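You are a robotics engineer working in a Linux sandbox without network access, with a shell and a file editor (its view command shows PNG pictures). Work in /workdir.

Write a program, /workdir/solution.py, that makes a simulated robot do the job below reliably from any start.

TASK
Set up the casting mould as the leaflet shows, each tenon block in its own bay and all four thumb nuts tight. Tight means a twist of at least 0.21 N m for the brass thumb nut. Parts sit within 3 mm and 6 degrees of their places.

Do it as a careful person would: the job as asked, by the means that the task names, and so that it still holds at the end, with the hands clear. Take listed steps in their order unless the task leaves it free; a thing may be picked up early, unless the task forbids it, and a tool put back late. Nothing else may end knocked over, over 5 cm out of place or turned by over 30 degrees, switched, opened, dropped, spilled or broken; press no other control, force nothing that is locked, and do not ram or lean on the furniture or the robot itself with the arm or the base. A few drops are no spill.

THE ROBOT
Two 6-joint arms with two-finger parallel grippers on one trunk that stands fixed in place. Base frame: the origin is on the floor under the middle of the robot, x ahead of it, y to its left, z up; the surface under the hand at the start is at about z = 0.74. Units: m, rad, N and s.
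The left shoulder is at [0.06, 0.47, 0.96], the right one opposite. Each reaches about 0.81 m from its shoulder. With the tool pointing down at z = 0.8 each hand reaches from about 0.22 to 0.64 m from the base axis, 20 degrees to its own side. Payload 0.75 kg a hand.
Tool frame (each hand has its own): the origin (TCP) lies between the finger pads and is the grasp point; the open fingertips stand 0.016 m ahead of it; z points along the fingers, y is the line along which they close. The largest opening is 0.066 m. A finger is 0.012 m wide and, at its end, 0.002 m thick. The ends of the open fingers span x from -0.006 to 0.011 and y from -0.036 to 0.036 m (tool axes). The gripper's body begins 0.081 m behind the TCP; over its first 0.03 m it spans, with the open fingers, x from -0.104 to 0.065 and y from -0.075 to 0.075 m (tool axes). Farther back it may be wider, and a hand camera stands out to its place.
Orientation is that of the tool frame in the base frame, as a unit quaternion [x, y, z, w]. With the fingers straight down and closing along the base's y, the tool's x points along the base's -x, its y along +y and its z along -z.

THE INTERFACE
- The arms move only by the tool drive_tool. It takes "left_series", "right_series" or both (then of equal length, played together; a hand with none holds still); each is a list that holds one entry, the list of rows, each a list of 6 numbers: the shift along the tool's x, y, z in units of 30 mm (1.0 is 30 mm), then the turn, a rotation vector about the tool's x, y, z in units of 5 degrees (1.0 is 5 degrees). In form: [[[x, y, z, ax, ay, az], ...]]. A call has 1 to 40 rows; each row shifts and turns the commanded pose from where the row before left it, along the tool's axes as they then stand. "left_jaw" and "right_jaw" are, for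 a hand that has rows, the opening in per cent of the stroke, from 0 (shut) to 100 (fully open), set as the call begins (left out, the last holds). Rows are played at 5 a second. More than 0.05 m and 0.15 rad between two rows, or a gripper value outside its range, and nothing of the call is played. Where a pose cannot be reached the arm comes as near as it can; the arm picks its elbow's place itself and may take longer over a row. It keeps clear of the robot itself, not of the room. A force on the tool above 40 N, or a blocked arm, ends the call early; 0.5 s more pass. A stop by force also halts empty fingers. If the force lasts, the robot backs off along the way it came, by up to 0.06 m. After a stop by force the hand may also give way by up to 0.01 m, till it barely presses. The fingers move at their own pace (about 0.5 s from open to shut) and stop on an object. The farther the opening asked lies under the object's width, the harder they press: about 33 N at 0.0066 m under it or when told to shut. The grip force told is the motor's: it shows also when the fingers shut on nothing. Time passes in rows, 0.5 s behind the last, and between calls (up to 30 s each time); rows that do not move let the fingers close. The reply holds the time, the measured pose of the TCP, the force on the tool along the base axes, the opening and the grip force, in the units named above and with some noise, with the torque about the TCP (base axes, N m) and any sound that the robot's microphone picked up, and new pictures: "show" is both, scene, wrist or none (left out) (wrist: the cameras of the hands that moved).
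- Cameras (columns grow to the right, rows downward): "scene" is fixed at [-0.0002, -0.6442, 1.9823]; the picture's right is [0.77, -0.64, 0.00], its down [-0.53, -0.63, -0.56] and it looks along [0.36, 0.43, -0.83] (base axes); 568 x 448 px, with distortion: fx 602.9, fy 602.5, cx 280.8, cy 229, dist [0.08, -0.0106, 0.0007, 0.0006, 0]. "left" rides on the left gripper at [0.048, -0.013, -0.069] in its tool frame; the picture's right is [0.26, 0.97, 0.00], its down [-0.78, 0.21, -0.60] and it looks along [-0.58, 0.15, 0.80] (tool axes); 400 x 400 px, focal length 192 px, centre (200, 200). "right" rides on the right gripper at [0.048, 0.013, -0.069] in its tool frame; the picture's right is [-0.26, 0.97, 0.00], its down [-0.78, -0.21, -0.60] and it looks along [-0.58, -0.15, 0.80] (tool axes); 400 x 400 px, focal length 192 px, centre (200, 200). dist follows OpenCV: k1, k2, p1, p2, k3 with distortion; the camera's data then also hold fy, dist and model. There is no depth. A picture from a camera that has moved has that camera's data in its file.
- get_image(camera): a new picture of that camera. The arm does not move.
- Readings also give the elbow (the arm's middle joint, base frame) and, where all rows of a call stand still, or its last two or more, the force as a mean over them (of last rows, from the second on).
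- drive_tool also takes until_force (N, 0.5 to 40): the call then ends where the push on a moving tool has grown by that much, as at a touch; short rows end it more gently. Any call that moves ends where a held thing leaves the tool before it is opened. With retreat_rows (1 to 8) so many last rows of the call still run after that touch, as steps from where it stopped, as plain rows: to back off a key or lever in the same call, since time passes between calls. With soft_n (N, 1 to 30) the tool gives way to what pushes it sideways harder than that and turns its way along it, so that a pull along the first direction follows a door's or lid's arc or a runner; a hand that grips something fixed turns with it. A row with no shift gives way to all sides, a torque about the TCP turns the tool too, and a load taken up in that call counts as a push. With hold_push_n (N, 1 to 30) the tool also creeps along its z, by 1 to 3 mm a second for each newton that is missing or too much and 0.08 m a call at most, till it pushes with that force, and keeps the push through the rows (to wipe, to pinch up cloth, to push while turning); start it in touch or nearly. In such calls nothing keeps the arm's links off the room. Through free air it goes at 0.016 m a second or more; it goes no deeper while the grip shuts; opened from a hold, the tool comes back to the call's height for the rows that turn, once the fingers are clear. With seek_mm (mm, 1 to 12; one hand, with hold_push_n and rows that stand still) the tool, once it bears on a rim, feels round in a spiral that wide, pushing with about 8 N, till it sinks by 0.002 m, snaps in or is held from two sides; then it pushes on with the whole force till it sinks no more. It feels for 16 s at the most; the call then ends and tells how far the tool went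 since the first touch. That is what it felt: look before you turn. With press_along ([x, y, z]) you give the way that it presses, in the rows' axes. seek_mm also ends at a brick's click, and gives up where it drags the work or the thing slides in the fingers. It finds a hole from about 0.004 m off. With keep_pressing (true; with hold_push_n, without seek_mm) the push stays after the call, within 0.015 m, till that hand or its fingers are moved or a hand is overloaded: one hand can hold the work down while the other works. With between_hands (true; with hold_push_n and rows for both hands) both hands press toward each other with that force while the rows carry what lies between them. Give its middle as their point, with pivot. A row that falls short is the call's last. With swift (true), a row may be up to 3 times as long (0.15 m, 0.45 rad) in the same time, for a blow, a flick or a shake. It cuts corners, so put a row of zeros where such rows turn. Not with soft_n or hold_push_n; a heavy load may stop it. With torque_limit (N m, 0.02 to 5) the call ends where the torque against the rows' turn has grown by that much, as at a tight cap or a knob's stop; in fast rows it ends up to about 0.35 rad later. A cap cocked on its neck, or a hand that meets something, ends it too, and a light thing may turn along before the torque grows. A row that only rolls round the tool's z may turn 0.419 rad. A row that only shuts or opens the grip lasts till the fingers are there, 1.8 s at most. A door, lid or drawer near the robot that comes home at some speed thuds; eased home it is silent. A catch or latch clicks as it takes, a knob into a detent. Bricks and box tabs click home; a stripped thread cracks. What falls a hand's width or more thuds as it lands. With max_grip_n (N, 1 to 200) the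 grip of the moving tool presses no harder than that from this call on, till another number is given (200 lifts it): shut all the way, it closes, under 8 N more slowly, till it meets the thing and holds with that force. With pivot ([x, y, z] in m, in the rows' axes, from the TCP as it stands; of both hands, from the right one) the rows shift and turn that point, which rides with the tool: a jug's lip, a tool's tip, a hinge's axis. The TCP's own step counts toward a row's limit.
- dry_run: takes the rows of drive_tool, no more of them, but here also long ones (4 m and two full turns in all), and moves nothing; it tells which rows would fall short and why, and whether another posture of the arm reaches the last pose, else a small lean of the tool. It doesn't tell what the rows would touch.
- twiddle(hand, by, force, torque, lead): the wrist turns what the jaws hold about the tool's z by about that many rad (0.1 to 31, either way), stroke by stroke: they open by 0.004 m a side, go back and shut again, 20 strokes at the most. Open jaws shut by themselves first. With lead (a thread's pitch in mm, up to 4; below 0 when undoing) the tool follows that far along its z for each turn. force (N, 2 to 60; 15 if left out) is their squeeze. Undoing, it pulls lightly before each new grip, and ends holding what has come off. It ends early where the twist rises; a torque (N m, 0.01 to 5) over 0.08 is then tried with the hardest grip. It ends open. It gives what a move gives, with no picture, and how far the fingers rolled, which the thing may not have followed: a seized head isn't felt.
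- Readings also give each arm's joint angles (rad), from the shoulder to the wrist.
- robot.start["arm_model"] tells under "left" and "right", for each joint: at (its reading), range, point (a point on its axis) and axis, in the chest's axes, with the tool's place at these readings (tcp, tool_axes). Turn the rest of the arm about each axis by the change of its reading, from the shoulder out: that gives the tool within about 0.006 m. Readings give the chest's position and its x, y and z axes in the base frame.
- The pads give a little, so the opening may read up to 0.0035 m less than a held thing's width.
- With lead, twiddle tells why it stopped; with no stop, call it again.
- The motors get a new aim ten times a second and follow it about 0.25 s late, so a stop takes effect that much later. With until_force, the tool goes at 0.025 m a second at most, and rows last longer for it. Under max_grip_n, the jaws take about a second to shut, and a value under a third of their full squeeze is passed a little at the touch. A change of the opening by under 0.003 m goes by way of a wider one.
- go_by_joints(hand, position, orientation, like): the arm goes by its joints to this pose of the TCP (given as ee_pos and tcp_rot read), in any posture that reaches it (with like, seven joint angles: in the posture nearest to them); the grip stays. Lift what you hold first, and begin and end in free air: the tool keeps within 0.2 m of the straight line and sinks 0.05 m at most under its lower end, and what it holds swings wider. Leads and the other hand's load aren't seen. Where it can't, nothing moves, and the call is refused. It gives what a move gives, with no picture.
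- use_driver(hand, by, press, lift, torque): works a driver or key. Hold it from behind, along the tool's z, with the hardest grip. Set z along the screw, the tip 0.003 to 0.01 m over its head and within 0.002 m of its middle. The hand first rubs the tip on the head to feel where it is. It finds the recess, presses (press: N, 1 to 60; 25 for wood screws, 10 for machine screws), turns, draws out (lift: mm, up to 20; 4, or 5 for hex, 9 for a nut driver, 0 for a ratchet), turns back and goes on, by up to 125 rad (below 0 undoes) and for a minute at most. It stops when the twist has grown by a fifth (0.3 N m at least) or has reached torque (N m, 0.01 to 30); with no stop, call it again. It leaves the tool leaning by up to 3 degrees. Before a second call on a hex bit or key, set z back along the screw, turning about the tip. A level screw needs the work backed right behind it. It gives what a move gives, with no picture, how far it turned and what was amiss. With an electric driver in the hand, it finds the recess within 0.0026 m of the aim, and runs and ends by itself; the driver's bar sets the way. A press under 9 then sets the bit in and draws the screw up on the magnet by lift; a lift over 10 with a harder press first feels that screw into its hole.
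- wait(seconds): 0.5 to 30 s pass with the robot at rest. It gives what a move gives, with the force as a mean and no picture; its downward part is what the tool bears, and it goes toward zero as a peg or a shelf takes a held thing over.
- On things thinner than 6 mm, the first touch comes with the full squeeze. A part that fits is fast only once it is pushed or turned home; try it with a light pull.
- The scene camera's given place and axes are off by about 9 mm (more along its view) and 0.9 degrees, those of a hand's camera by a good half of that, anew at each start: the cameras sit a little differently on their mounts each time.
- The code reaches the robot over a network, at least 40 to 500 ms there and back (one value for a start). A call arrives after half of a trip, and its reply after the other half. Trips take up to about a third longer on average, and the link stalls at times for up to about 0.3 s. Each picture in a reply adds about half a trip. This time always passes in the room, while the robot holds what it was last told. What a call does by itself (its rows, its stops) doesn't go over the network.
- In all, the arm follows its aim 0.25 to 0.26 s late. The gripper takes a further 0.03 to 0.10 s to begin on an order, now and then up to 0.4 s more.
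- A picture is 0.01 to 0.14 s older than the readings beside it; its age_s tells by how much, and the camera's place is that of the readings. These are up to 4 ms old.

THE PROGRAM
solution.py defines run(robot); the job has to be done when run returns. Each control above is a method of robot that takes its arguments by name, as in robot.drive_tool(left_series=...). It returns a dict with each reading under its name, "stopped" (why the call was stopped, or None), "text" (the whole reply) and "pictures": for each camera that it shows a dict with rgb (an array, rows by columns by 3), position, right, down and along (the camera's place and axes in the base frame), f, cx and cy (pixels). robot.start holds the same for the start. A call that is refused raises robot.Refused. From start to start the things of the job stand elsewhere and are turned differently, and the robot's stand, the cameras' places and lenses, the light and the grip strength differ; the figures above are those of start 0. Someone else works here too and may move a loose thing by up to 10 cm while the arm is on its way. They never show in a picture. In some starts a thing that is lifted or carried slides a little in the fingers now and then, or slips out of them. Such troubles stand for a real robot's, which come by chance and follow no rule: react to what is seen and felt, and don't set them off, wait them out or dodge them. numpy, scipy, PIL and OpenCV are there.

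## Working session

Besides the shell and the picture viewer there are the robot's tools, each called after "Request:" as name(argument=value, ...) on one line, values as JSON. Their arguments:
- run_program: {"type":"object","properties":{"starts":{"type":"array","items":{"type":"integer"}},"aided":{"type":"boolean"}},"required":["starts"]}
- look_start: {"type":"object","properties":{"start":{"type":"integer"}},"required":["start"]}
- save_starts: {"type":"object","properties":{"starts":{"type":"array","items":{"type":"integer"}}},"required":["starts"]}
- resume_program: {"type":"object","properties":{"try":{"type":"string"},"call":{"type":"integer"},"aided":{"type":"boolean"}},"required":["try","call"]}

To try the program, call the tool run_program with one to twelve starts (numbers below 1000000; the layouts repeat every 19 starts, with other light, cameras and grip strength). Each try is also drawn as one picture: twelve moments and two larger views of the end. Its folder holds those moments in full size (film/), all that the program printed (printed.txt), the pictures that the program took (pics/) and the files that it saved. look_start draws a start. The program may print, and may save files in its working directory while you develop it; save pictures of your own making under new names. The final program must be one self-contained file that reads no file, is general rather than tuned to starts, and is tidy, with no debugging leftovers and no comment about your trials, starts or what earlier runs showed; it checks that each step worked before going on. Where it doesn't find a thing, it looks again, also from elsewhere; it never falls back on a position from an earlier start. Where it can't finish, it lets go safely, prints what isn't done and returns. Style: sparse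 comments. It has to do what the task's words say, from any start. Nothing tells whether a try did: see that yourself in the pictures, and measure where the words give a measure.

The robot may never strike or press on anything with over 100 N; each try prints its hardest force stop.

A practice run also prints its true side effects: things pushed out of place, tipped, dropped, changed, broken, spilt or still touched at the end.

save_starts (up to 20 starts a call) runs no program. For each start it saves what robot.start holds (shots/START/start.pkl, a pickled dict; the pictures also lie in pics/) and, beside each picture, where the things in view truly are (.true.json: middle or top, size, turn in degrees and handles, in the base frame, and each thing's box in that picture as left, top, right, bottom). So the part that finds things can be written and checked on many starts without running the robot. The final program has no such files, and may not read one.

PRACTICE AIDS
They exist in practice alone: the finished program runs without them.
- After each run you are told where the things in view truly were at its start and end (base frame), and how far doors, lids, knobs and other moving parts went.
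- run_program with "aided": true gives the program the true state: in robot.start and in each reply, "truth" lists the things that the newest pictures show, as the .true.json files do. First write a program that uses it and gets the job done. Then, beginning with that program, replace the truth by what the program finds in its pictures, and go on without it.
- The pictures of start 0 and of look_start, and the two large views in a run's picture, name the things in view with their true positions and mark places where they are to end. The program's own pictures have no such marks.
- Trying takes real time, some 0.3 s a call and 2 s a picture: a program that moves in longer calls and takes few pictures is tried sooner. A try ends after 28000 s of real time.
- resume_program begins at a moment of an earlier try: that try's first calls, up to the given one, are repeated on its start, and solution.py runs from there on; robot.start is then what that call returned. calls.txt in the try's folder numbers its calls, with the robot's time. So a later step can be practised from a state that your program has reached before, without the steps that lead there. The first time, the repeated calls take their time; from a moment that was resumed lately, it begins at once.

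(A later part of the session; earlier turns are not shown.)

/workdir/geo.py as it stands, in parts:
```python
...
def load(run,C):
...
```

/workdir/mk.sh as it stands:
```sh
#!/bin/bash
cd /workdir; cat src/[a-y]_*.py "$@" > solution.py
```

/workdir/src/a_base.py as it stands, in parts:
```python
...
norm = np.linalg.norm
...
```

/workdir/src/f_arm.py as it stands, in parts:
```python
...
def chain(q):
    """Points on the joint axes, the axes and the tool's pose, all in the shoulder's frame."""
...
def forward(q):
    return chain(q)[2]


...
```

```bash
cd /workdir && cat src/e_world.py
```

```text
# ---------------------------------------------------------------- finding things

class Sight(View):
    """A view that also knows how strongly each pixel speaks for or against each hue."""

    def sort_colours(self, scene):
        grid = np.mgrid[4:self.size[0]:8, 4:self.size[1]:8].reshape(2, -1).T
        _, stuff, normal, _ = cast(scene + self.hand, self.T[:3, 3], self.rays(grid))
        log = np.log(self.smooth + 12)
        cast_of = log[grid[:, 1], grid[:, 0]] - LOG_COLOUR[stuff]
        wood = np.isin(stuff, [MATERIAL['table'], MATERIAL['tray']]) & (normal[:, 2] > 0.9)
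        wood &= np.ptp(cast_of, axis=1) < 0.3
        log -= np.median(cast_of[wood], 0) if wood.sum() > 20 else 0
        u, v, light = log[..., 0] - log[..., 1], log[..., 2] - log[..., 1], log.max(2) - np.log(112)
        glare = np.where((self.smooth.max(2) > 225) & (light > 0.65), (-10 * v).clip(0, 0.4), -1)
        scores = {'red': (u - 0.50) / 0.12, 'green': np.minimum(-u - 0.03, -v - 0.1) / 0.07,
                  'blue': (cv2.GaussianBlur(v, (0, 0), 0.8) - 0.18) / 0.1, 'gold': np.maximum((-v - 0.62) / 0.12, glare),
                  'pale': np.minimum.reduce([(0.15 - np.abs(u)) / 0.05, (0.21 - np.abs(v)) / 0.06, (light - 0.05) / 0.1])}
        weight = ((light + 0.9) / 0.3).clip(0, 1)
        dark_grey = (np.hypot(u, v) < 0.17) & (light < -0.35)
        self.hues = {hue: (score.clip(-1, 1) * weight * np.where(dark_grey, 0.3, 1)).astype(np.float32)
                     for hue, score in scores.items()}

    def render(self, scene):
        """Depth and owner of every pixel, at half resolution."""
        shape = (self.size[1] // 2, self.size[0] // 2)
        grid = np.indices(shape)[::-1].reshape(2, -1).T * 2 + 0.5
        depth, _, _, owner = cast(scene + self.hand, self.T[:3, 3], self.rays(grid))
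        return depth.reshape(shape), owner.reshape(shape)

    def overlap(self, kind, poses, evidence, depth):
        """For each pose of a part: the evidence summed over its outline, and its visible area in pixels."""
        R, p = poses[:, :3, :3].transpose(0, 2, 1), poses[:, None, :3, 3] - self.T[:3, 3]
        points = kind.skin @ R + p
        facing = -np.einsum('nki,nki->nk', kind.normals @ R, points)
        z = np.maximum(points @ self.T[:3, 2], 1e-3)
        pixel = np.rint(self.project(points + self.T[:3, 3])).astype(int)
        x, y = pixel[..., 0].clip(0, self.size[0] - 1), pixel[..., 1].clip(0, self.size[1] - 1)
        seen = (x == pixel[..., 0]) & (y == pixel[..., 1]) & (depth[y // 2, x // 2] > z - 5 * MM)
        area = kind.areas * facing.clip(0) * self.focus[0] ** 2 / z ** 3 * seen
        return (area * evidence[y, x]).sum(1), area.sum(1)


def climb(merit, mean, sigma, count=250, rounds=6):
    """Maximise by sampling ever more closely about the best samples. Gives the best one and its merit."""
    best = np.array([mean], float)
    for k in range(rounds):
        parents = best[RANDOM.integers(len(best), size=count)]
        swarm = np.vstack([best, parents + RANDOM.standard_normal(parents.shape) * sigma * 0.55 ** k])
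        merits = merit(swarm)
        best = swarm[np.argsort(-merits)[:12]]
    return best[0], merits.max()


def poses_of(positions, R):
    T = np.tile(np.eye(4), (len(positions), 1, 1))
    T[:, :3, 3], T[:, :3, :3] = positions, R
    return T


def turns_by(vectors):
    return Rotation.from_rotvec(vectors).as_matrix()


class Ground:
    """Heights of whatever a thing could rest on, round a point."""

    def __init__(self, scene, centre):
        self.corner = centre[:2] - 0.15
        xy = self.corner + np.indices((101, 101)).reshape(2, -1).T * 3 * MM
        eye = np.array([*centre[:2], 20.0])
        rays = np.column_stack([xy, np.zeros(len(xy))]) - eye
        depth = cast([body for body in scene if body not in STUD_BODIES], eye, rays)[0]
        self.heights = np.where(np.isfinite(depth), eye[2] * (1 - depth), TABLE_Z).reshape(101, 101)

    def __call__(self, points):
        cell = np.rint((points[..., :2] - self.corner) / (3 * MM)).astype(int).clip(0, 100)
        return self.heights[cell[..., 0], cell[..., 1]]


def overlaps(kind, poses, seen):
    return sum(np.array(view.overlap(kind, poses, evidence, depth)) for view, evidence, depth in seen)


def best_resting(kind, R, near, ground, seen):
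    """Where a part that lies in the attitude R covers the most evidence."""
    def poses(x):
        return poses_of(np.column_stack([x[:, :2], ground(x) + kind.depth(R)]), turns_by(x[:, 2:] * UP) @ R)

    sigma = np.array([*[0.004 + 0.2 * kind.half.max()] * 2, 1.8 if kind.is_round or kind is END_WALL else 1.0])
    x, _ = climb(lambda x: overlaps(kind, poses(x), seen)[0], (*near[:2], 0), sigma, *((70, 5) if kind.is_round else (150, 7)))
    return poses(x[None])[0]


def best_leaning(kind, start, slant, ground, seen):
    """The pose near a first guess, at any tilt, in which a part touches the ground and covers the most evidence."""
    def poses(x):
        return poses_of(start[:3, 3] + x[:, :3], turns_by(x[:, 3:]) @ start[:3, :3])

    def merit(x):
        T = poses(x)
        rim = kind.rim @ T[:, :3, :3].transpose(0, 2, 1) + T[:, None, :3, 3]
        afloat = np.abs((rim[..., 2] - ground(rim)).min(1))
        score, area = overlaps(kind, T, seen)
        return score / (area.mean() + 1) - 0.015 * (afloat / MM - 1.5).clip(0)

    return poses(climb(merit, np.zeros(6), np.r_[[3 * MM] * 3, [1.5 * slant] * 3], 120, 6)[0][None])[0]


def lying_flat(kind, T, ground):
    """The nearest pose in which a part lies level on the ground."""
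    axis = T[:3, np.abs(T[2, :3]).argmax()]
    if kind.is_round:
        axis = T[:3, 2] if abs(T[2, 2]) > 0.5 else UP - T[2, 2] * T[:3, 2]
    axis = unit(axis * np.sign(axis[2]))
    R = rot(unit(np.cross(axis, UP)) * np.arccos(min(axis[2], 1))) @ T[:3, :3]
    level = np.percentile(ground(apply(pose(T[:3, 3], R), kind.rim * 0.9)), 95)
    return pose((*T[:2, 3], level + kind.depth(R)), R)


def find_tray(picture):
    """The working frame in the base frame, from a picture that shows the tray and the plate."""
    view, cell = Sight(picture), 6 * MM
    x, y = np.meshgrid(np.arange(0.0, 1.1, cell), np.arange(-0.8, 0.8, cell), indexing='ij')
    pixels = view.project(np.dstack([x, y, np.full_like(x, TRAY_HEIGHT + 8 * MM)]))
    log = np.log(view.colours(pixels) + 12)
    yellowish = (log[..., 1] - log[..., 2]).clip(-0.1, 0.5)
    light = log[..., 1] - np.median(log[..., 1])
    wood = (yellowish * (light + 0.3).clip(0, 0.8) * view.inside(pixels)).astype(np.float32)
    gx, gy = np.meshgrid(np.arange(-40, 41) * cell, np.arange(-80, 81) * cell, indexing='ij')
    best = (-1, None)
    for yaw in np.arange(-24, 25, 3) * DEG:
        local = np.dstack([gx, gy, 0 * gx]) @ rot_z(yaw)
        on_tray, on_plate = (((local > body.shape.low) & (local < body.shape.high))[..., :2].all(2) for body in (TRAY, PLATE))
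        match = cv2.matchTemplate(wood, (on_tray & ~on_plate).astype(np.float32), cv2.TM_CCOEFF_NORMED)
        i, j = np.unravel_index(match.argmax(), match.shape)
        if match[i, j] > best[0]:
            best = (match[i, j], pose((x[i + 40, j + 80], y[i + 40, j + 80], TRAY_HEIGHT), rot_z(yaw)))
    told, view.T = view.T, inv(best[1]) @ view.T
    _, fit = locate_camera(view, LANDMARKS, FURNITURE, spread(10, 0.9))
    ahead = view.project([[0, 0, 0], [0, 0.1, 0], [0, -0.1, 0]])
    view.T = told
    middle, left, right = view.on_level(ahead, TRAY_HEIGHT)
    return pose(middle, rot_z(np.arctan2(right[0] - left[0], left[1] - right[1]))), fit


class World:
    """What is known of the things on the table."""

    def __init__(self):
        self.parts = []

    def scene(self, *without):
        return [body for body in FURNITURE + self.parts if body not in without]

    def loose(self, kind):
        return [part for part in self.parts if part.kind is kind and part.seat is None]

    def find_leaflet(self, views):
        strip = np.array([(0, y, h) for y in range(-205, 206, 10) for h in (-12, 8, 20, 40)]) * MM @ LEAFLET_LEAN.T
        sign = np.tile([-1, 1, 1, 1], len(strip) // 4)
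        seen = [(view, view.render(self.scene(LEAFLET, TABLE))[0]) for view in views]

        def merit(x):
            points = strip @ turns_by(x[:, 2:] * UP).transpose(0, 2, 1) + (x * [1, 1, 0] - 7 * MM * UP)[:, None]
            total = 0
            for view, depth in seen:
                pixel = view.project(points)
                u, v = np.rint(pixel).astype(int).clip(0, view.size - 1).transpose(2, 0, 1)
                total += (view.hues['pale'][v, u] * sign * view.inside(pixel) * np.isinf(depth[v // 2, u // 2])).sum(1)
            return total

        x, _ = climb(merit, (0.2, 0.0, 0.0), np.array([0.015, 0.1, 3 * DEG]), 600, 7)
        LEAFLET.T = pose((*x[:2], -7 * MM), rot_z(x[2]))
        locate_body(LEAFLET, views, self.scene(), spread((5, 8, 1), (0.1, 0.5, 1.2)))

    def coverage(self, part, view):
        """The share of a part's visible outline that has its hue, and that outline's area."""
        hue = view.hues[part.kind.hue]
        points = apply(part.T, part.kind.skin)
        facing = ((part.kind.normals @ part.T[:3, :3].T) * (view.T[:3, 3] - points)).sum(1)
        z = (points - view.T[:3, 3]) @ view.T[:3, 2]
        pixel = view.project(points)
        seen = (facing > 0) & view.inside(pixel, 1) & (z > 0.02)
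        if seen.any():
            seen[seen] = cast(self.scene(part) + view.hand, view.T[:3, 3], points[seen] - view.T[:3, 3])[0] > 0.99
        if not seen.any():
            return 0.0, 0.0
        area = (part.kind.areas * facing * view.focus[0] ** 2 / z ** 3)[seen]
        x, y = np.rint(pixel[seen]).astype(int).T
        return np.average(hue[y, x] > 0, weights=area), area.sum()

    def check_racks(self, views):
        for kind, T in RACKED:
            self.parts.append(Part(kind, T.copy()))
        for part in self.parts[::-1]:
            _, fit = locate_body(part, views, self.scene(), spread((1, 2, 0.2), (0.3, 0.3, 0.7)))
            share, area = np.array([self.coverage(part, view) for view in views]).T
            if fit < 0.22 or share @ area < 0.4 * area.sum():
                self.parts.remove(part)

    def absorb(self, view):
        """Forget the parts that a view shows to be gone, and add those that it shows anew."""
        for part in [part for part in self.parts if part.seat is None]:
            share, area = self.coverage(part, view)
            distance = norm(part.T[:3, 3] - view.T[:3, 3])
            if area > max(2 * part.kind.quarter * (view.focus[0] / distance) ** 2, 60) and distance < 0.45:
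                if share < 0.2:
                    self.parts.remove(part)
                elif len(part.views) == 1 or area > 2 * max((self.coverage(part, old)[1] for old in part.views), default=area):
                    self.refit(part, view)
        self.discover(view)

    def discover(self, view):
        scene = self.scene()
        depth, owner = view.render(scene)
        hit = view.T[:3, 3] + view.rays(np.indices(depth.shape)[::-1].reshape(2, -1).T * 2 + 0.5) * depth.reshape(-1, 1).clip(0, 9)
        near = ((hit > [-0.3, -0.66, -0.02]) & (hit < [0.36, 0.5, 0.2])).all(1).reshape(depth.shape)
        barred = ~near | (owner >= len(scene)) | (owner == scene.index(LEAFLET))
        for hue in ('blue', 'green', 'red', 'pale', 'gold'):
            alike = [k for k, body in enumerate(scene) if body in STUD_BODIES
                     or body in self.parts and (body.kind.hue == hue or hue in ('pale', 'gold'))]
            known = cv2.dilate((barred | np.isin(owner, alike)).astype(np.uint8), np.ones((3, 3))).repeat(2, 0).repeat(2, 1) > 0
            evidence = np.where(known, view.hues[hue].clip(max=0), view.hues[hue])
            count, labels, stats, centres = cv2.connectedComponentsWithStats(
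                cv2.morphologyEx((evidence > 0.1).astype(np.uint8), cv2.MORPH_OPEN, np.ones((2, 2))))
            for k in sorted(range(1, count), key=lambda k: -stats[k, 4])[:10]:
                blob = np.argwhere((labels == k) & (evidence > 0))[:, ::-1]
                for _ in range(3):
                    part = self.explain(view, hue, blob, evidence, depth) if len(blob) > 14 else None
                    if part is None:
                        break
                    hull = cv2.convexHull(np.rint(view.project(apply(part.T, part.kind.rim))).clip(-9999, 9999).astype(np.int32))
                    taken = cv2.dilate(cv2.fillConvexPoly(np.zeros(evidence.shape, np.uint8), hull, 1), np.ones((5, 5))) > 0
                    evidence[taken] = evidence[taken].clip(max=0)
                    blob = blob[evidence[blob[:, 1], blob[:, 0]] > 0]

    def explain(self, view, hue, blob, evidence, depth):
        """Add the resting part that best covers a blob of unexplained pixels, if any does."""
        middle = blob[norm(blob - blob.mean(0), axis=1).argmin()]
        ray, distance = view.rays(middle)[0], depth[middle[1] // 2, middle[0] // 2]
        foot, scale = view.T[:3, 3] + ray * distance, (view.focus[0] / distance) ** 2
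        kinds = [kind for kind in KINDS if kind.hue == hue and len(blob) > 0.8 * kind.quarter * scale]
        if not kinds:
            return None
        ground, seen, found = Ground(self.scene(), foot), [(view, cv2.GaussianBlur(evidence, (0, 0), 0.8), depth)], []
        for kind in kinds:
            for R in kind.rests:
                T = best_resting(kind, R, foot + ray * kind.depth(R) / ray[2], ground, seen)
                score, area = overlaps(kind, T[None], seen)[:, 0]
                if score > max(0.3 * area, 10) and area > 1.2 * kind.quarter * scale:
                    found.append((score * (1 if R is kind.rests[0] else 0.85), kind, T))
        if not found:
            return None
        _, kind, T = max(found, key=lambda entry: entry[0])
        if clearance(apply(T, kind.skin * 0.6), self.parts) < 0:
            return None
        part = Part(kind, T)
        self.parts.append(part)
        if self.refit(part, view) < 0.15:
            self.parts.remove(part)
            return None
        return part

    def refit(self, part, view):
        """Sharpen a loose part's pose with one more view. Gives the support that its edges find."""
        kind, scene, start = part.kind, self.scene(), part.T
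        part.views = sorted(part.views, key=lambda old: -self.coverage(part, old)[1])[:2] + [view]
        ground, slant, results = Ground(self.scene(part), start[:3, 3]), np.clip(0.2 / kind.half.max(), 2, 15), []

        def settle(T):
            part.T = lying_flat(kind, T, ground)
            level = np.ptp(ground(apply(part.T, kind.rim * 1.05))) < 2 * MM
            fit = locate_body(part, part.views, scene, spread((3, 3, 0.3), (0.2, 0.2, slant)))[1]
            results.append((fit, 0.06 * level + 0.03 * (part.T[2, 2] ** 2 > 0.9), part.T))
            return fit * level

        def polish(T):
            part.T = T
            results.append((locate_body(part, part.views, scene, spread(2, slant * 0.4))[1], 0, part.T))

        if settle(start) < 0.45:
            seen = [(old, *self.evidence_for(part, old)) for old in part.views]
            rested = [best_resting(kind, R, start[:3, 3], ground, seen) for R in kind.rests]
            order = np.argsort(-overlaps(kind, np.array(rested), seen)[0])
            polish(start)
            for T in [rested[k] for k in order[:3]]:
                settle(T)
            for T in (start, rested[0], rested[order[0] or order[1]]):
                polish(best_leaning(kind, T, slant * DEG, ground, seen))
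            scores = overlaps(kind, np.array([T for *_, T in results]), seen)[0]
            results = [(fit, bonus + score / max(scores.max(), 1), T) for (fit, bonus, T), score in zip(results, scores)]
        fit, _, T = max(results, key=lambda result: result[0] + result[1])
        part.T = kind.upright(T)
        if kind in BLOCKS and abs(T[2, 0]) < 0.7:
            top = max((kind.upright(T @ pose(R=rot_x(a))) for a in (0, np.pi / 2)), key=lambda face: face[2, 2])
            part.T = top @ pose(R=rot_x(np.pi / 2 * (self.stripes(top, part.views) > 0.03)))
        return fit

    def evidence_for(self, part, view):
        """A view's evidence for a part, less what other parts account for, and the depth of what may hide it."""
        scene = self.scene(part, TABLE)
        depth, owner = view.render(scene)
        hue = view.hues[part.kind.hue]
        alike = [k for k, body in enumerate(scene) if body is LEAFLET or body in self.parts and body.kind.hue == part.kind.hue]
        known = np.isin(owner, alike).repeat(2, 0).repeat(2, 1)
        return cv2.GaussianBlur(np.where(known, hue.clip(max=0), hue), (0, 0), 0.8), depth

    @staticmethod
    def stripes(T, views):
        """Contrast of the plies across a block's upper face. They show on its sides, not on its top."""
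        grid = np.dstack([*np.meshgrid(np.linspace(-15, 15, 9), np.linspace(-11, 11, 33), indexing='ij'), np.full((9, 33), 16)])
        points, found = apply(T, grid * MM), [0.0]
        for view in views:
            to_face, pixels = points.reshape(-1, 3) - view.T[:3, 3], view.project(points)
            if view.inside(pixels).all() and norm(pixels[4, 0] - pixels[4, -1]) > 12:
                if (cast(view.hand, view.T[:3, 3], to_face)[0] > 1).all():
                    profile = np.median(np.log(view.colours(pixels) + 12).mean(2), 0)
                    ticks = np.arange(len(profile))
                    found.append((profile - np.polyval(np.polyfit(ticks, profile, 1), ticks)).std())
        return np.median(found[1:] or found)
```

```bash
cd /workdir && cat src/f_arm.py src/g_plan.py src/h_job.py; cat tmp/z_log.py tmp/t1.py dev.py
```

```text
# ---------------------------------------------------------------- the arms

UPPER_ARM, FOREARM, TOOL_LENGTH = np.array([0.06, 0, 0.3]), 0.3, 0.1997
FLANGE = np.array([[0, 0, 1.0], [0, 1, 0], [-1, 0, 0]])
LOWER = np.array([-2.0, -1.6, 0.3, -2.9, 0.22, -2.9])
UPPER = np.array([2.0, 1.2, 2.73, 2.9, 2.1, 2.9])
DOWN = np.diag([-1.0, 1, -1])
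PARKED = np.array([0, -0.65, 1.05, 0, 1.35, 0])


class Trouble(Exception):
    """A step went wrong in a way that another attempt may put right."""


def chain(q):
    """Points on the joint axes, the axes and the tool's pose, all in the shoulder's frame."""
    waist = rot_z(q[0])
    elbow = waist @ rot_y(q[1]) @ UPPER_ARM
    forearm = waist @ rot_y(q[1] + q[2] - np.pi / 2)
    wrist = elbow + FOREARM * forearm[:, 0]
    hand = forearm @ rot_x(q[3]) @ rot_y(q[4])
    R = hand @ rot_x(q[5]) @ FLANGE
    points = np.array([0 * elbow, 0 * elbow, elbow, wrist, wrist, wrist])
    axes = np.array([UP, waist[:, 1], waist[:, 1], forearm[:, 0], hand[:, 1], hand[:, 0]])
    return points, axes, pose(wrist + TOOL_LENGTH * R[:, 2], R)


def forward(q):
    return chain(q)[2]


def joints_for(T):
    """Joint angles for tool poses in the shoulder's frame. Beyond reach the elbow is straight."""
    wrist = T[..., :3, 3] - TOOL_LENGTH * T[..., :3, 2]
    x, y, z = np.moveaxis(wrist, -1, 0)
    a, b, d, bend = norm(UPPER_ARM), FOREARM, norm(wrist, axis=-1), np.arctan2(UPPER_ARM[0], UPPER_ARM[2])
    waist = np.arctan2(y, x)
    shoulder = np.arctan2(np.hypot(x, y), z) - np.arccos(np.clip((a * a + d * d - b * b) / (2 * a * d), -1, 1)) - bend
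    elbow = np.pi - np.arccos(np.clip((a * a + b * b - d * d) / (2 * a * b), -1, 1)) + bend
    c, s, cp, sp = np.cos(waist), np.sin(waist), np.sin(shoulder + elbow), -np.cos(shoulder + elbow)
    forearm = np.stack([np.stack(row, -1) for row in ((c * cp, s * cp, -sp), (-s, c, 0 * c), (c * sp, s * sp, cp))], -2)
    W = forearm @ T[..., :3, :3] @ FLANGE.T
    return np.stack([waist, shoulder, elbow, np.arctan2(W[..., 1, 0], -W[..., 2, 0]), np.arccos(W[..., 0, 0].clip(-1, 1)),
                     np.arctan2(W[..., 0, 1], W[..., 0, 2])], -1)


def strain(q):
    """A cost that grows as joints near their limits, and is infinite beyond them."""
    room = np.minimum(q - LOWER, UPPER - q)
    cost = ((1 - room / [0.3, 0.12, 0.4, 0.8, 0.5, 0.8]).clip(0) ** 2 * [1, 1, 2, 1, 1, 1]).sum(-1)
    return np.where(room.min(-1) > 0, cost + 0.03 * (q[..., 3] ** 2 + q[..., 5] ** 2), np.inf)


def ramp(start, end, step=0.045):
    """Joint angles, row by row, that ease from one posture to another."""
    samples = [forward(start + share * (end - start)) for share in np.linspace(0, 1, 7)]
    steps = np.array([gap(a, b) for a, b in zip(samples, samples[1:])])
    count = 6 * max(norm(steps[:, :3], axis=1).max() / step, norm(steps[:, 3:], axis=1).max() / (3 * step))
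    count = int(np.ceil(count))
    shares = np.cumsum(np.r_[0.5, np.ones(count - 1), 0.5]) / count if count > 1 else [1.0]
    return [start + share * (end - start) for share in shares]


class Arm:
    """One arm. It learns from its camera how far its true pose lies from its readings."""

    PRIOR = np.r_[[1.7 * DEG] * 6, 20 * MM, 20 * MM, 5 * MM, [0.7 * DEG] * 3, [4 * MM] * 3, [0.4 * DEG] * 3]

    def __init__(self, robot, name):
        self.robot, self.name = robot, name
        self.signs = np.array([-1, 1, 1, -1, 1, -1]) if name == 'left' else np.ones(6)
        start = robot.start
        self.shoulder = pose(self.told(start)[:3, 3] - forward(self.angles(start))[:3, 3])
        self.mount = inv(self.told(start)) @ View(start['pictures'][name]).T
        self.origin, self.drift = self.shoulder, np.eye(4)
        self.errors, self.cov, self.fixes = np.zeros(18), np.diag(self.PRIOR ** 2), []
        self.held, self.grip = None, None
        self.read(start)
        self.aim, self.adrift = self.q, True

    def told(self, reply):
        return pose(reply[f'{self.name}_ee_pos'], Rotation.from_quat(reply[f'{self.name}_tcp_rot']).as_matrix())

    def angles(self, reply):
        return np.array(reply[f'{self.name}_joint angles'])[[0, 1, 3, 4, 5, 6]] * self.signs

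    def read(self, reply):
        """Take in the readings; the told pose refines the coarser joint angles."""
        q = self.angles(reply)
        points, axes, T = chain(q)
        weight = 1 / np.repeat([1e-4, 7e-4], 3)
        J = np.hstack([np.cross(axes, T[:3, 3] - points), axes]).T * weight[:, None]
        miss = gap(self.shoulder @ T, self.told(reply)) * weight
        self.q = q + np.linalg.solve(J.T @ J + np.eye(6) / 8e-4 ** 2, J.T @ miss)
        self.opening = reply[f'{self.name}_grip_width'] / MM
        self.reply = reply

    @property
    def base(self):
        return nudged(self.origin, self.errors[6:12])

    def tool(self, q=None):
        return self.drift @ self.base @ forward((self.q if q is None else q) + self.errors[:6])

    def solve(self, T):
        return joints_for(inv(self.drift @ self.base) @ T) - self.errors[:6]

    def camera(self, q):
        """The camera's expected pose and how it depends on the errors."""
        base = self.base
        points, axes, T = chain(q + self.errors[:6])
        tool = base @ T
        camera = tool @ nudged(self.mount, self.errors[12:])
        axes, eye = axes @ base[:3, :3].T, camera[:3, 3]
        J = np.zeros((6, 18))
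        J[:, :6] = np.hstack([np.cross(axes, eye - apply(base, points)), axes]).T
        J[:, 6:12] = np.eye(6)
        J[:3, 9:12] = np.cross(np.eye(3), eye - base[:3, 3]).T
        J[:3, 12:15] = J[3:, 15:] = tool[:3, :3]
        return camera, J

    def learn(self):
        for _ in range(3):
            info, pull = np.diag(self.PRIOR ** -2), -self.errors / self.PRIOR ** 2
            for q, seen, weight in self.fixes:
                camera, J = self.camera(q)
                miss = gap(camera, seen)
                doubt = np.linalg.inv(np.eye(6) + weight @ J @ self.cov @ J.T) @ weight
                weight = weight / (1 + (miss @ doubt @ miss / 25) ** 2)
                info, pull = info + J.T @ weight @ J, pull + J.T @ weight @ miss
            self.errors = self.errors + np.linalg.solve(info, pull)
            self.cov = np.linalg.inv(info)

    def place_view(self, view, scene):
        """Put a view of this hand where the readings and the landmarks say. Gives information and support."""
        view.T, J = self.camera(view.q)
        tool = self.base @ forward(view.q + self.errors[:6])
        view.hand = [Body(fingers(view.opening), tool)]
        if self.held:
            view.hand.append(Body(self.held.shape, tool @ self.grip))
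        expected = view.T
        info, fit = locate_camera(view, LANDMARKS, scene, 2 * J @ self.cov @ J.T + spread(0.5, 0.1))
        if fit < 0.3:
            for body in view.hand:
                body.T = expected @ inv(view.T) @ body.T
            view.T, info = expected, 0 * info
        return info, fit

    def add_fix(self, view, info):
        if info.any():
            weight = np.linalg.inv(np.eye(6) + info @ spread(0.3, 0.05)) @ info
            self.fixes = self.fixes[:10] + self.fixes[10:][-40:] + [(view.q, view.T.copy(), weight)]
            self.learn()

    def calibrate(self, views):
        """Find the errors from scratch, beginning with the view that fits best. Gives how many views agree."""
        ranked = sorted(views, key=lambda view: -self.place_view(view, FURNITURE)[1])
        for first in range(3):
            self.errors, self.cov, self.fixes = np.zeros(18), np.diag(self.PRIOR ** 2), []
            for view in ranked[first:] + ranked[:first]:
                self.add_fix(view, self.place_view(view, FURNITURE)[0])
            if len(self.fixes) > 0.7 * len(views):
                break
        self.fixes = []
        found = [(view, self.place_view(view, FURNITURE)[0]) for view in views]
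        self.cov = np.diag(self.PRIOR ** 2)
        for view, info in found:
            self.add_fix(view, info)
        return len(self.fixes)

    def rows(self, path):
        poses = [forward(q) for q in [self.aim] + path]
        steps = [inv(a) @ b for a, b in zip(poses, poses[1:])]
        return [np.r_[T[:3, 3] / 0.03, rotvec(T[:3, :3]) / (5 * DEG)].tolist() for T in steps]

    def drive(self, path, jaw=None, show=False, **options):
        """Play one row for each posture of the path. `jaw` is the opening in mm."""
        for begin in range(0, len(path), 40):
            piece = list(path[begin:begin + 40])
            call = {f'{self.name}_series': [self.rows(piece)], **options}
            if jaw is not None:
                call[f'{self.name}_jaw'] = float(np.clip(jaw / 0.66, 0, 100))
            if show and begin + 40 >= len(path):
                call['show'] = 'wrist'
            self.read(self.robot.drive_tool(**call))
            self.aim = piece[-1]
            if self.reply['stopped']:
                self.aim, self.adrift = self.q, True
                raise Trouble(f'the {self.name} arm stopped: {self.reply["stopped"]}')

    def anchor(self, q):
        """Go to a posture by an absolute order, so that the commanded pose is known again."""
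        T, like = self.shoulder @ forward(q), np.insert(q * self.signs, 2, 0)
        self.read(self.robot.go_by_joints(hand=self.name, position=T[:3, 3].tolist(), like=like.tolist(),
                                          orientation=Rotation.from_matrix(T[:3, :3]).as_quat().tolist()))
        self.aim, self.adrift = (self.q, True) if self.reply['stopped'] else (q, False)

    def picture(self):
        """The view that came with the last reply."""
        view = Sight(self.reply['pictures'][self.name])
        view.q, view.opening = self.q, self.opening
        return view


# ---------------------------------------------------------------- planning

ROOM = Body(Shape().span((-500, 500), (590, 700), (-12, 600), 'none'))
HANDS = {}


def hand_at(T, opening):
    key = int(round(opening))
    if key not in HANDS:
        HANDS[key] = hand_points(key)
    return apply(T, HANDS[key])


def leaning(heading, tilt, roll=0.0):
    return rot_z(heading) @ rot_y(-tilt) @ DOWN @ rot_z(roll)


def room_at(arm, q, scene, most=0.03):
    """Clearance of the hand and its load in a posture."""
    T = arm.tool(q)
    points = hand_at(T, arm.opening)
    if arm.held:
        points = np.vstack([points, apply(T @ arm.grip, np.vstack([arm.held.kind.rim, arm.held.kind.skin]))])
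    return clearance(points, scene + [ROOM], most)


def route(arm, start, end, scene, margin=0.025):
    """Postures that lead from one to another clear of everything, or None."""
    ends = [room_at(arm, q, scene) for q in (start, end)]
    places = [arm.tool(q)[:3, 3] for q in (start, end)]

    def is_clear(a, b):
        for q in ramp(a, b, 0.018):
            away = [norm(arm.tool(q)[:3, 3] - place) for place in places]
            wanted = min(margin, *(room - 3 * MM + 0.15 * d for room, d in zip(ends, away)))
            if room_at(arm, q, scene, wanted + MM) < wanted:
                return False
        return True

    def drawn_in(q, share):
        return np.r_[q[0], q[1:3] + share * (PARKED[1:3] + [0.2, 0.3] - q[1:3]), q[3:]]

    def raised(q, angle):
        return q - [0, angle, 0, 0, 0, 0]

    middle = (start + end) / 2
    ways = [[]] + [[raised(middle, a)] for a in (0.08, 0.2)]
    ways += [[raised(start, a), raised(end, a)] for a in (0.1, 0.2)]
    for share, a in itertools.product((0.25, 0.5, 1.0), (0.0, 0.15)):
        ways += [[drawn_in(raised(q, a), share) for q in vias] for vias in ([middle], [start, end])]
        ways += [[raised(start, 0.15), drawn_in(start, share), drawn_in(end, share), raised(end, 0.15)]] * (a > 0)
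    for vias in ways:
        stations = [start] + vias + [end]
        if all(is_clear(a, b) for a, b in zip(stations, stations[1:])):
            return stations[1:]
    return None


def viewpoint(arm, target, distance, scene, swing=0.0, tilt=10 * DEG, roll=0.0):
    """A posture from which the hand's camera sees a point just beyond the fingertips, or None."""
    camera = nudged(arm.mount, arm.errors[12:])
    spot = apply(camera, distance * unit(np.array([0, -0.3, 1])))
    toward = target - arm.base[:3, 3]
    choices = np.array(list(itertools.product(np.arange(-90, 91, 15), np.arange(-30, 61, 10)))) * DEG
    R = np.array([leaning(np.arctan2(toward[1], toward[0]) + a, b, roll) for a, b in choices])
    poses = poses_of(target - R @ spot, R)
    q = arm.solve(poses)
    cost = strain(q) + 2 * ((choices - [swing, tilt]) ** 2).sum(1)
    for k in np.argsort(cost)[:40]:
        eye = (poses[k] @ camera)[:3, 3]
        if np.isfinite(cost[k]) and clearance(hand_at(poses[k], 66), scene + [ROOM]) > 0.025:
            if cast(scene, eye, (target - eye)[None])[0][0] > 1 - 0.03 / distance:
                return q[k]
    return None


# ---------------------------------------------------------------- the job

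class Job:
    def __init__(self, robot):
        self.robot, self.world = robot, World()
        self.left, self.right = self.arms = [Arm(robot, name) for name in ('left', 'right')]

    # ------------------------------------------------ moving and looking

    def travel(self, arm, end, jaw=None, show=False):
        for other in self.arms:
            if other is not arm and not np.allclose(other.aim, PARKED):
                self.park(other)
        self.move(arm, end, jaw, show)

    def move(self, arm, end, jaw=None, show=False):
        arm.drift = np.eye(4)
        stations = route(arm, arm.q, end, self.world.scene())
        if stations is None:
            raise Trouble(f'no clear way for the {arm.name} arm')
        stations = [arm.aim] + stations
        path = [q for a, b in zip(stations, stations[1:]) for q in ramp(a, b)]
        arm.drive(path + [end] * show, jaw, show)

    def park(self, arm):
        self.move(arm, PARKED)

    def overview(self):
        picture = self.robot.get_image(camera='scene')['pictures']['scene']
        view = Sight(picture)
        view.T = self.overhead
        view.sort_colours(self.world.scene())
        return view

    def survey(self):
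        for arm in self.arms:
            arm.anchor(PARKED)
        picture = self.robot.get_image(camera='scene')['pictures']['scene']
        frame, _ = find_tray(picture)
        above = Sight(picture)
        above.T = inv(frame) @ above.T
        locate_camera(above, LANDMARKS, FURNITURE, spread(10, 0.9))
        above.sort_colours(FURNITURE)
        self.overhead = above.T
        self.world.find_leaflet([above])
        views = [above]
        for arm, side in zip(self.arms, (1, -1)):
            arm.origin = inv(frame) @ arm.shoulder
            taken = []
            for x, y, distance, swing, tilt, roll in SURVEY:
                q = viewpoint(arm, np.array([x, side * y, 0]) * MM, distance * MM, FURNITURE,
                              side * swing * DEG, tilt * DEG, side * roll * DEG)
                if q is not None:
                    self.travel(arm, q, 66, True)
                    taken.append(arm.picture())
            if arm.calibrate(taken) < 4:
                raise Trouble(f'the {arm.name} camera does not find the tray')
            views += taken
        for view in views:
            view.sort_colours(FURNITURE)
        self.world.find_leaflet(views)
        self.world.check_racks(views)
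        for view in views:
            self.world.absorb(view)
        return views


# Targets of the first looks, for the left hand: x, y and distance in mm; swing, tilt and roll in degrees.
SURVEY = [(-180, 300, 300, 0, 0, 0), (0, 400, 300, 0, 10, -30), (180, 300, 300, 0, 20, 0), (20, 200, 270, -30, 10, 20),
          (40, 20, 270, 10, 35, 0), (0, 20, 300, -30, 20, -35), (-30, 30, 260, 30, 10, 40), (-170, 60, 300, 20, 0, 0)]


import pickle, time as _t, traceback
class Tap:
    """dev only: logs every call"""
    def __init__(s,r): s.r=r;s.start=r.start;s.Refused=r.Refused;s.log=[];s.tag=''
    def __getattr__(s,n):
        def f(**k):
            o=getattr(s.r,n)(**k);s.log.append((n,k,o,s.tag,[(a.aim.copy(),a.errors.copy()) for a in getattr(s,'arms',[])]));return o
        return f
    def save(s,**extra):
        for n,k,o,*_ in s.log:
            for p in o.get('pictures',{}).values():
                if 'rgb' in p: p['png']=cv2.imencode('.png',p.pop('rgb'))[1]
        pickle.dump(dict(log=s.log,start=s.start,**extra),open('log.pkl','wb'))
def pack(v): return dict(png=cv2.imencode('.png',v.rgb.astype(np.uint8))[1],T=v.T,focus=v.focus,centre=v.centre,dist=v.dist,q=getattr(v,'q',None),opening=getattr(v,'opening',None),hand=[h.T for h in v.hand])
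np.set_printoptions(suppress=True,linewidth=200,precision=2)
def run(robot):
    R=Tap(robot);job=Job(R);R.arms=job.arms;t=_t.process_time()
    try:
        V=job.survey()
        print([len(a.fixes) for a in job.arms],len(V),[len(job.world.loose(k)) for k in KINDS],'t',job.right.reply['time'],'cpu %.1f'%(_t.process_time()-t))
    except Exception: traceback.print_exc();V=[]
    R.save(views=[pack(v) for v in V])
import glob,pickle,json,time,sys
for _f in sorted(glob.glob('/workdir/src/[a-z]_*.py')): exec(compile(open(_f).read(),_f,'exec'))
from mont import mont
np.set_printoptions(suppress=True,linewidth=200,precision=3)
def draw(view,bodies,scene,scale=2,gamma=.75,crop=None):
    im=(255*(view.rgb[:,:,::-1]/255)**gamma).astype(np.uint8)
    im=cv2.resize(im,None,fx=scale,fy=scale,interpolation=cv2.INTER_CUBIC)
    e=Edges(view,bodies,scene,4).search(3)
    fit=(e.score*np.exp(-.5*(e.offset/.8)**2)).max(1) if len(e.pixel) else []
    for p,f in zip(e.pixel,fit):
        cv2.circle(im,tuple(np.round(((p+.5)*scale-.5)*8).astype(int)),8,(0,255,0) if f>.25 else (255,0,255),-1,cv2.LINE_AA,3)
    if crop is not None: x,y,w,h=crop;im=im[int(y*scale):int((y+h)*scale),int(x*scale):int((x+w)*scale)]
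    return im
```

View /workdir/start0/pics/000_scene.png

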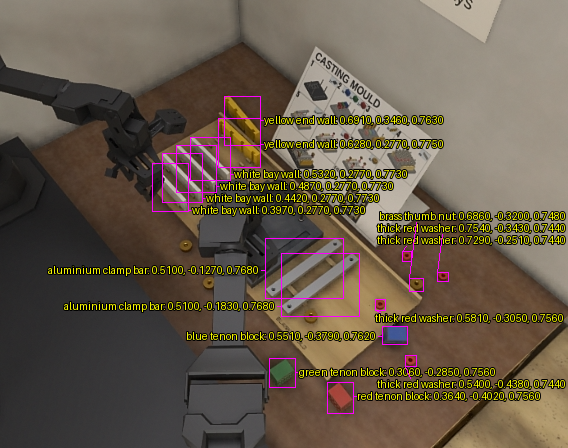

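```bash
cd /workdir && cat tmp/c1.py tmp/c4.py tmp/c6.py mont.py; python3 -c "
import pickle
s=pickle.load(open('shots/0/start.pkl','rb'))
for k,v in s['arm_model'].items():
    print(k)
    print(v)
"
```

```text
import sys;sys.path.insert(0,'/workdir')
from dev import *
CC={k:(.495,.022) for k in(0,1,3,8,16)};CC.update({k:(.495,.122) for k in(2,5,15)});CC.update({k:(.545,.022) for k in(4,7,9,11,14,17,18)});CC.update({k:(.495,.072) for k in(6,10,12,13)})
NAME={'red tenon block':BLOCKS[0],'green tenon block':BLOCKS[1],'blue tenon block':BLOCKS[2],'yellow end wall':END_WALL,'white bay wall':BAY_WALL,'aluminium clamp bar':BAR,'thick red washer':WASHER,'brass thumb nut':NUT}
def truth(k):
    out=[]
    for t in json.load(open(f'shots/{k}/pics/000_scene.true.json'))['things']:
        kind=NAME[t['name']];p=Part(kind,pose(np.array(t['centre'])-[*CC[k],.752],rot_z((t['yaw']+(90 if kind is BAR else 180 if kind is END_WALL else 0))*DEG)));p.tilt=t['tilt'];out.append(p)
    return out
def startviews(ks=range(19)):
    V=[]
    for k,n,T,H,fit in pickle.load(open('tmp/startviews.pkl','rb')):
        if k not in ks: continue
        v=Sight(pickle.load(open(f'shots/{k}/start.pkl','rb'))['pictures'][n]);v.T=T;v.hand=[Body(fingers(66),h) for h in H];v.k=k;v.n=n;v.fit=fit;v.sort_colours(FURNITURE);V.append(v)
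    return V
def huepic(v):
    im=np.full(v.rgb.shape,70,np.uint8)
    for h,c in dict(red=(0,0,255),green=(0,255,0),blue=(255,80,0),gold=(0,200,255),pale=(255,255,255)).items():
        a=v.hues[h].clip(0)[...,None];im=np.where(a>0,(.4+.6*a)*np.array(c),im).astype(np.uint8)
    return np.hstack([v.rgb[:400,-400:,::-1].astype(np.uint8),im[:400,-400:]])
def runviews():
    D=pickle.load(open('tmp/kin.pkl','rb'));V=[]
    for g in range(4):
        k=(3,7)[g//2];G=D[22*g:22*g+22];log=[o for o in pickle.load(open('runs/005_start%d/log.pkl'%k,'rb')) if o['n']==G[0]['n']]
        for d,o in zip(G,log):
            v=Sight(o['o']['pictures'][d['n']]);v.T=shifted(d['T'],-np.array([*CC[k],.752]));v.hand=[Body(fingers(66),v.T@inv(d['read'])@d['tool'])];v.k=k;v.n=d['n'];V.append(v)
    return V
import sys;sys.path.insert(0,'/workdir/tmp')
from c1 import *
COUNT=dict(zip(KINDS,(1,1,1,2,4,2,4,4)))
def report(W,k):
    T=truth(k);out=[];used=[]
    for t in T:
        c=[p for p in W.parts if p.kind is t.kind and p not in used]
        p=min(c,key=lambda p:norm(p.T[:3,3]-t.T[:3,3]),default=None);nm=t.kind.name[:5]
        if p is None or norm(p.T[:3,3]-t.T[:3,3])>.03: out.append('MISS '+nm+str((t.T[:2,3]*1e3).round()));continue
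        used.append(p);e=norm(p.T[:3,3]-t.T[:3,3])*1e3;ti=tilt_of(p.T)/DEG;ya=0 if t.kind.is_round else wrap(yaw_of(p.T)-yaw_of(t.T),np.pi*(1+(t.kind is END_WALL)))/DEG
        if e>3 or abs(ti-t.tilt)>5 or abs(ya)>4: out.append('%s e%.0f t%.0f/%d y%.0f'%(nm,e,ti,t.tilt,ya))
    out+=['nut t%.0f'%(tilt_of(p.T)/DEG) for p in W.loose(NUT) if p not in used and tilt_of(p.T)>.1]
    for kind in KINDS:
        n=len(W.loose(kind))
        if n!=COUNT[kind]: out.append('#%s=%d'%(kind.name[:5],n)+(str([(p.T[:2,3]*1e3).round() for p in W.loose(kind) if p not in used]) if n>COUNT[kind] else ''))
    return out
if __name__=='__main__':
  ims=[]
  for k in map(int,sys.argv[1:]):
    V=startviews([k]);t=time.time();W=World();W.find_leaflet(V);W.check_racks(V);n=len(W.parts);t1=time.time()
    for v in V: W.absorb(v)
    print(k,n,'%.1f %.1f'%(t1-t,time.time()-t1),report(W,k))
    ims+=[draw(v,W.parts+[LEAFLET],W.scene()+v.hand,1.3)[:520,-520:] for v in V]
  cv2.imwrite('tmp/a.png',mont(ims[:9],3))
import sys;sys.path.insert(0,'/workdir/tmp')
from c1 import *
class R: start=pickle.load(open('shots/4/start.pkl','rb'))
for C in((.545,.022),(.495,.122)):
  for n,side in(('left',1),('right',-1)):
    a=Arm(R,n);a.origin=inv(pose((*C,.752)))@a.shoulder;q0=PARKED;print(a.shoulder[:3,3],(a.shoulder@forward(PARKED))[:3,2:].T,strain(PARKED))
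    for x,y,d,s,t,r in SURVEY:
        t0=time.time();q=viewpoint(a,np.array([x,side*y,0])*MM,d*MM,FURNITURE,side*s*DEG,t*DEG,side*r*DEG)
        if q is None: print('none');continue
        st=route(a,q0,q,FURNITURE);print(q.round(1),len(st),len(ramp(q0,q)),np.abs(a.solve(a.tool(q))-q).max()<1e-6,'%.2f'%(time.time()-t0),end=' | ');q0=q
    print()
import sys,cv2,numpy as np
def mont(ims,cols,scale=1):
    ims=[cv2.resize(i,None,fx=scale,fy=scale,interpolation=cv2.INTER_CUBIC if scale>1 else cv2.INTER_AREA) for i in ims]
    h=max(i.shape[0] for i in ims);w=max(i.shape[1] for i in ims)
    rows=(len(ims)+cols-1)//cols
    o=np.zeros((rows*h,cols*w,3),np.uint8)
    for k,i in enumerate(ims):
        o[k//cols*h:k//cols*h+i.shape[0],k%cols*w:k%cols*w+i.shape[1]]=i
    return o
if __name__=='__main__':
    out,cols,scale=sys.argv[1],int(sys.argv[2]),float(sys.argv[3])
    ims=[]
    for f in sys.argv[4:]:
        i=cv2.imread(f); cv2.putText(i,f.split('/')[-1][:-4],(3,12),0,0.4,(0,255,255),1); ims.append(i)
    cv2.imwrite(out,mont(ims,cols,scale))
left
{'at': [1.05086, 0.23126, 0.0, 1.27479, 0.0014, 1.65143, 1.04755], 'range': [[-3.05433, 3.05433], [-1.81514, 1.22173], [0.0, 0.0], [0.03491, 3.10669], [-3.05433, 3.05433], [-1.8326, 2.19911], [-3.05433, 3.05433]], 'point': [[0.06, 0.47, -0.0481], [0.06, 0.47, 0.0], [0.06, 0.47, 0.0], [0.123, 0.36, 0.2784], [0.2221, 0.1868, 0.2913], [0.2717, 0.1002, 0.2978], [0.2707, 0.1016, 0.1931]], 'axis': [[0.0, 0.0, -1.0], [0.8678, 0.4968, 0.0], [0.0, 0.0, 0.0], [0.8678, 0.4968, 0.0], [-0.4958, 0.866, -0.0648], [0.8679, 0.4967, -0.0014], [0.0091, -0.0129, 0.9999]], 'slides': [False, False, False, False, False, False, False], 'tcp': [0.27, 0.1028, 0.0981], 'tool_axes': [[-1.0, 0.0026, 0.0083], [0.0027, 0.9999, 0.0129], [-0.0083, 0.0129, -0.9999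]]}
right
{'at': [0.86778, 0.0576, 0.0, 1.42279, -0.0007, 1.67709, 0.86499], 'range': [[-3.05433, 3.05433], [-1.81514, 1.22173], [0.0, 0.0], [0.03491, 3.10669], [-3.05433, 3.05433], [-1.8326, 2.19911], [-3.05433, 3.05433]], 'point': [[0.06, -0.47, -0.048], [0.06, -0.47, 0.0], [0.06, -0.47, 0.0], [0.1096, -0.4115, 0.2961], [0.2384, -0.2595, 0.3142], [0.3027, -0.1835, 0.3232], [0.3017, -0.1849, 0.2185]], 'axis': [[0.0, 0.0, 1.0], [-0.7629, 0.6465, 0.0], [0.0, 0.0, 0.0], [-0.7629, 0.6465, 0.0], [0.6438, 0.7598, 0.0904], [-0.7629, 0.6465, -0.0007], [-0.0097, -0.0125, -0.9999]], 'slides': [False, False, False, False, False, False, False], 'tcp': [0.3009, -0.186, 0.1235], 'tool_axes': [[-1.0, -0.002, 0.0089], [-0.0021, 0.9999, -0.0125], [-0.0089, -0.0125, -0.9999]]}
```

```bash
cd /workdir && export OPENBLAS_NUM_THREADS=1 && python3 - <<'E'
from dev import *
for q in ([0,-0.5,2.1,0,1.5,0],[0,-0.4,1.9,0,1.6,0],[0,-.6,2.1,0,1.6,0],[0,-.3,1.9,0,1.5,0]):
    T=forward(np.array(q));print(q,T[:3,3]+[.06,.47,.96],T[:3,2])
for e in (.25,.3,.35,.4,.45,.5,.6,.7): print(e,norm(chain(np.array([0,0,e,0,0,0]))[0][3]))
E
sed -i 's/^PARKED = .*/PARKED = np.array([0, -0.5, 2.0, 0, 1.55, 0])/' src/f_arm.py; python3 tmp/c6.py
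```

```text
[0, -0.5, 2.1, 0, 1.5, 0] [0.277 0.47  1.044] [ 0.042  0.    -0.999]
[0, -0.4, 1.9, 0, 1.6, 0] [0.306 0.47  1.081] [ 0.042  0.    -0.999]
[0, -0.6, 2.1, 0, 1.6, 0] [0.248 0.47  1.063] [ 0.042  0.    -0.999]
[0, -0.3, 1.9, 0, 1.5, 0] [0.337 0.47  1.056] [ 0.042  0.    -0.999]
0.25 0.6057316059453055
0.3 0.6051440287092135
0.35 0.6041782927091344
0.4 0.6028350016742812
0.45 0.6011149953640201
0.5 0.5990193490447686
0.6 0.5937066108154458
0.7 0.5869100701570598
[0.06 0.47 0.96] [[ 0.091  0.    -0.996]
 [ 0.286  0.47   1.074]] 0.0
[-0.5 -0.2  2.1  0.   1.2 -0.1] 1 6 True 0.01 | [-0.2  0.1  1.8  0.   1.1 -0.6] 1 8 True 0.02 | [-0.2  0.5  1.3  0.   1.  -0. ] 1 6 True 0.01 | [-0.3  0.4  1.4 -0.1  1.2  1. ] 1 10 True 0.02 | [-0.8  0.6  1.2  0.1  1.  -0.4] 1 8 True 0.02 | [-0.6  0.5  1.4 -0.2  1.1  0.1] 1 4 True 0.01 | [-0.8  0.6  1.1  0.1  1.3  0.1] 1 5 True 0.01 | [-1.   0.3  1.4  0.   1.4 -0.3] 1 5 True 0.01 | 
[ 0.06 -0.47  0.96] [[ 0.091  0.    -0.996]
 [ 0.286 -0.47   1.074]] 0.0
[ 0.6 -0.1  2.   0.   1.2  0. ] 1 7 True 0.01 | [ 0.3  0.1  1.8 -0.   1.1  0.6] 1 8 True 0.02 | [ 0.3  0.6  1.2 -0.   1.   0. ] 1 6 True 0.01 | [ 0.4  0.5  1.3  0.1  1.2 -1. ] 1 10 True 0.02 | [ 0.8  0.8  0.9 -0.1  1.1  0.4] 1 9 True 0.02 | [ 0.7  0.6  1.2  0.2  1.1 -0.1] 1 4 True 0.01 | [ 0.9  0.8  0.8 -0.1  1.4 -0.1] 1 5 True 0.01 | [1.  0.5 1.2 0.  1.5 0.3] 1 5 True 0.01 | 
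[0.06 0.47 0.96] [[ 0.091  0.    -0.996]
 [ 0.286  0.47   1.074]] 0.0
[-0.3 -0.5  2.3  0.   1.3 -0.1] 1 4 True 0.01 | [-0.  -0.   2.   0.   1.  -0.7] 1 8 True 0.02 | [-0.1  0.3  1.6  0.   0.9 -0. ] 1 7 True 0.01 | [-0.2  0.2  1.8 -0.1  1.   1.1] 1 10 True 0.02 | [-0.7  0.3  1.7  0.2  0.8 -0.5] 1 8 True 0.02 | [-0.5  0.1  1.8 -0.3  0.9  0.2] 1 4 True 0.01 | [-0.8  0.3  1.7  0.1  1.   0. ] 1 5 True 0.01 | [-0.9 -0.   1.9  0.   1.3 -0.3] 1 5 True 0.01 | 
[ 0.06 -0.47  0.96] [[ 0.091  0.    -0.996]
 [ 0.286 -0.47   1.074]] 0.0
[ 0.9 -0.   1.9  0.   1.2  0. ] 1 9 True 0.02 | [ 0.5  0.1  1.8 -0.   1.1  0.6] 1 9 True 0.02 | [ 0.5  0.5  1.3 -0.   1.   0. ] 1 6 True 0.01 | [ 0.6  0.6  1.2  0.1  1.3 -1. ] 1 10 True 0.02 | [ 0.9  0.9  0.6 -0.   1.2  0. ] 1 7 True 0.02 | [ 0.8  0.8  0.8  0.2  1.3 -0. ] 1 3 True 0.01 | [ 1.1  0.8  0.9 -0.2  1.2  0. ] 1 5 True 0.01 | [1.2 0.8 0.7 0.  1.7 0.3] 1 5 True 0.01 | 
```

```bash
cd /workdir && sed -i 's/^LOWER = .*/LOWER = np.array([-2.0, -1.6, 0.4, -2.9, 0.22, -2.9])/' src/f_arm.py && ./mk.sh tmp/z_log.py tmp/t1.py && python3 -c "import solution"
```

```text
(no output)
```

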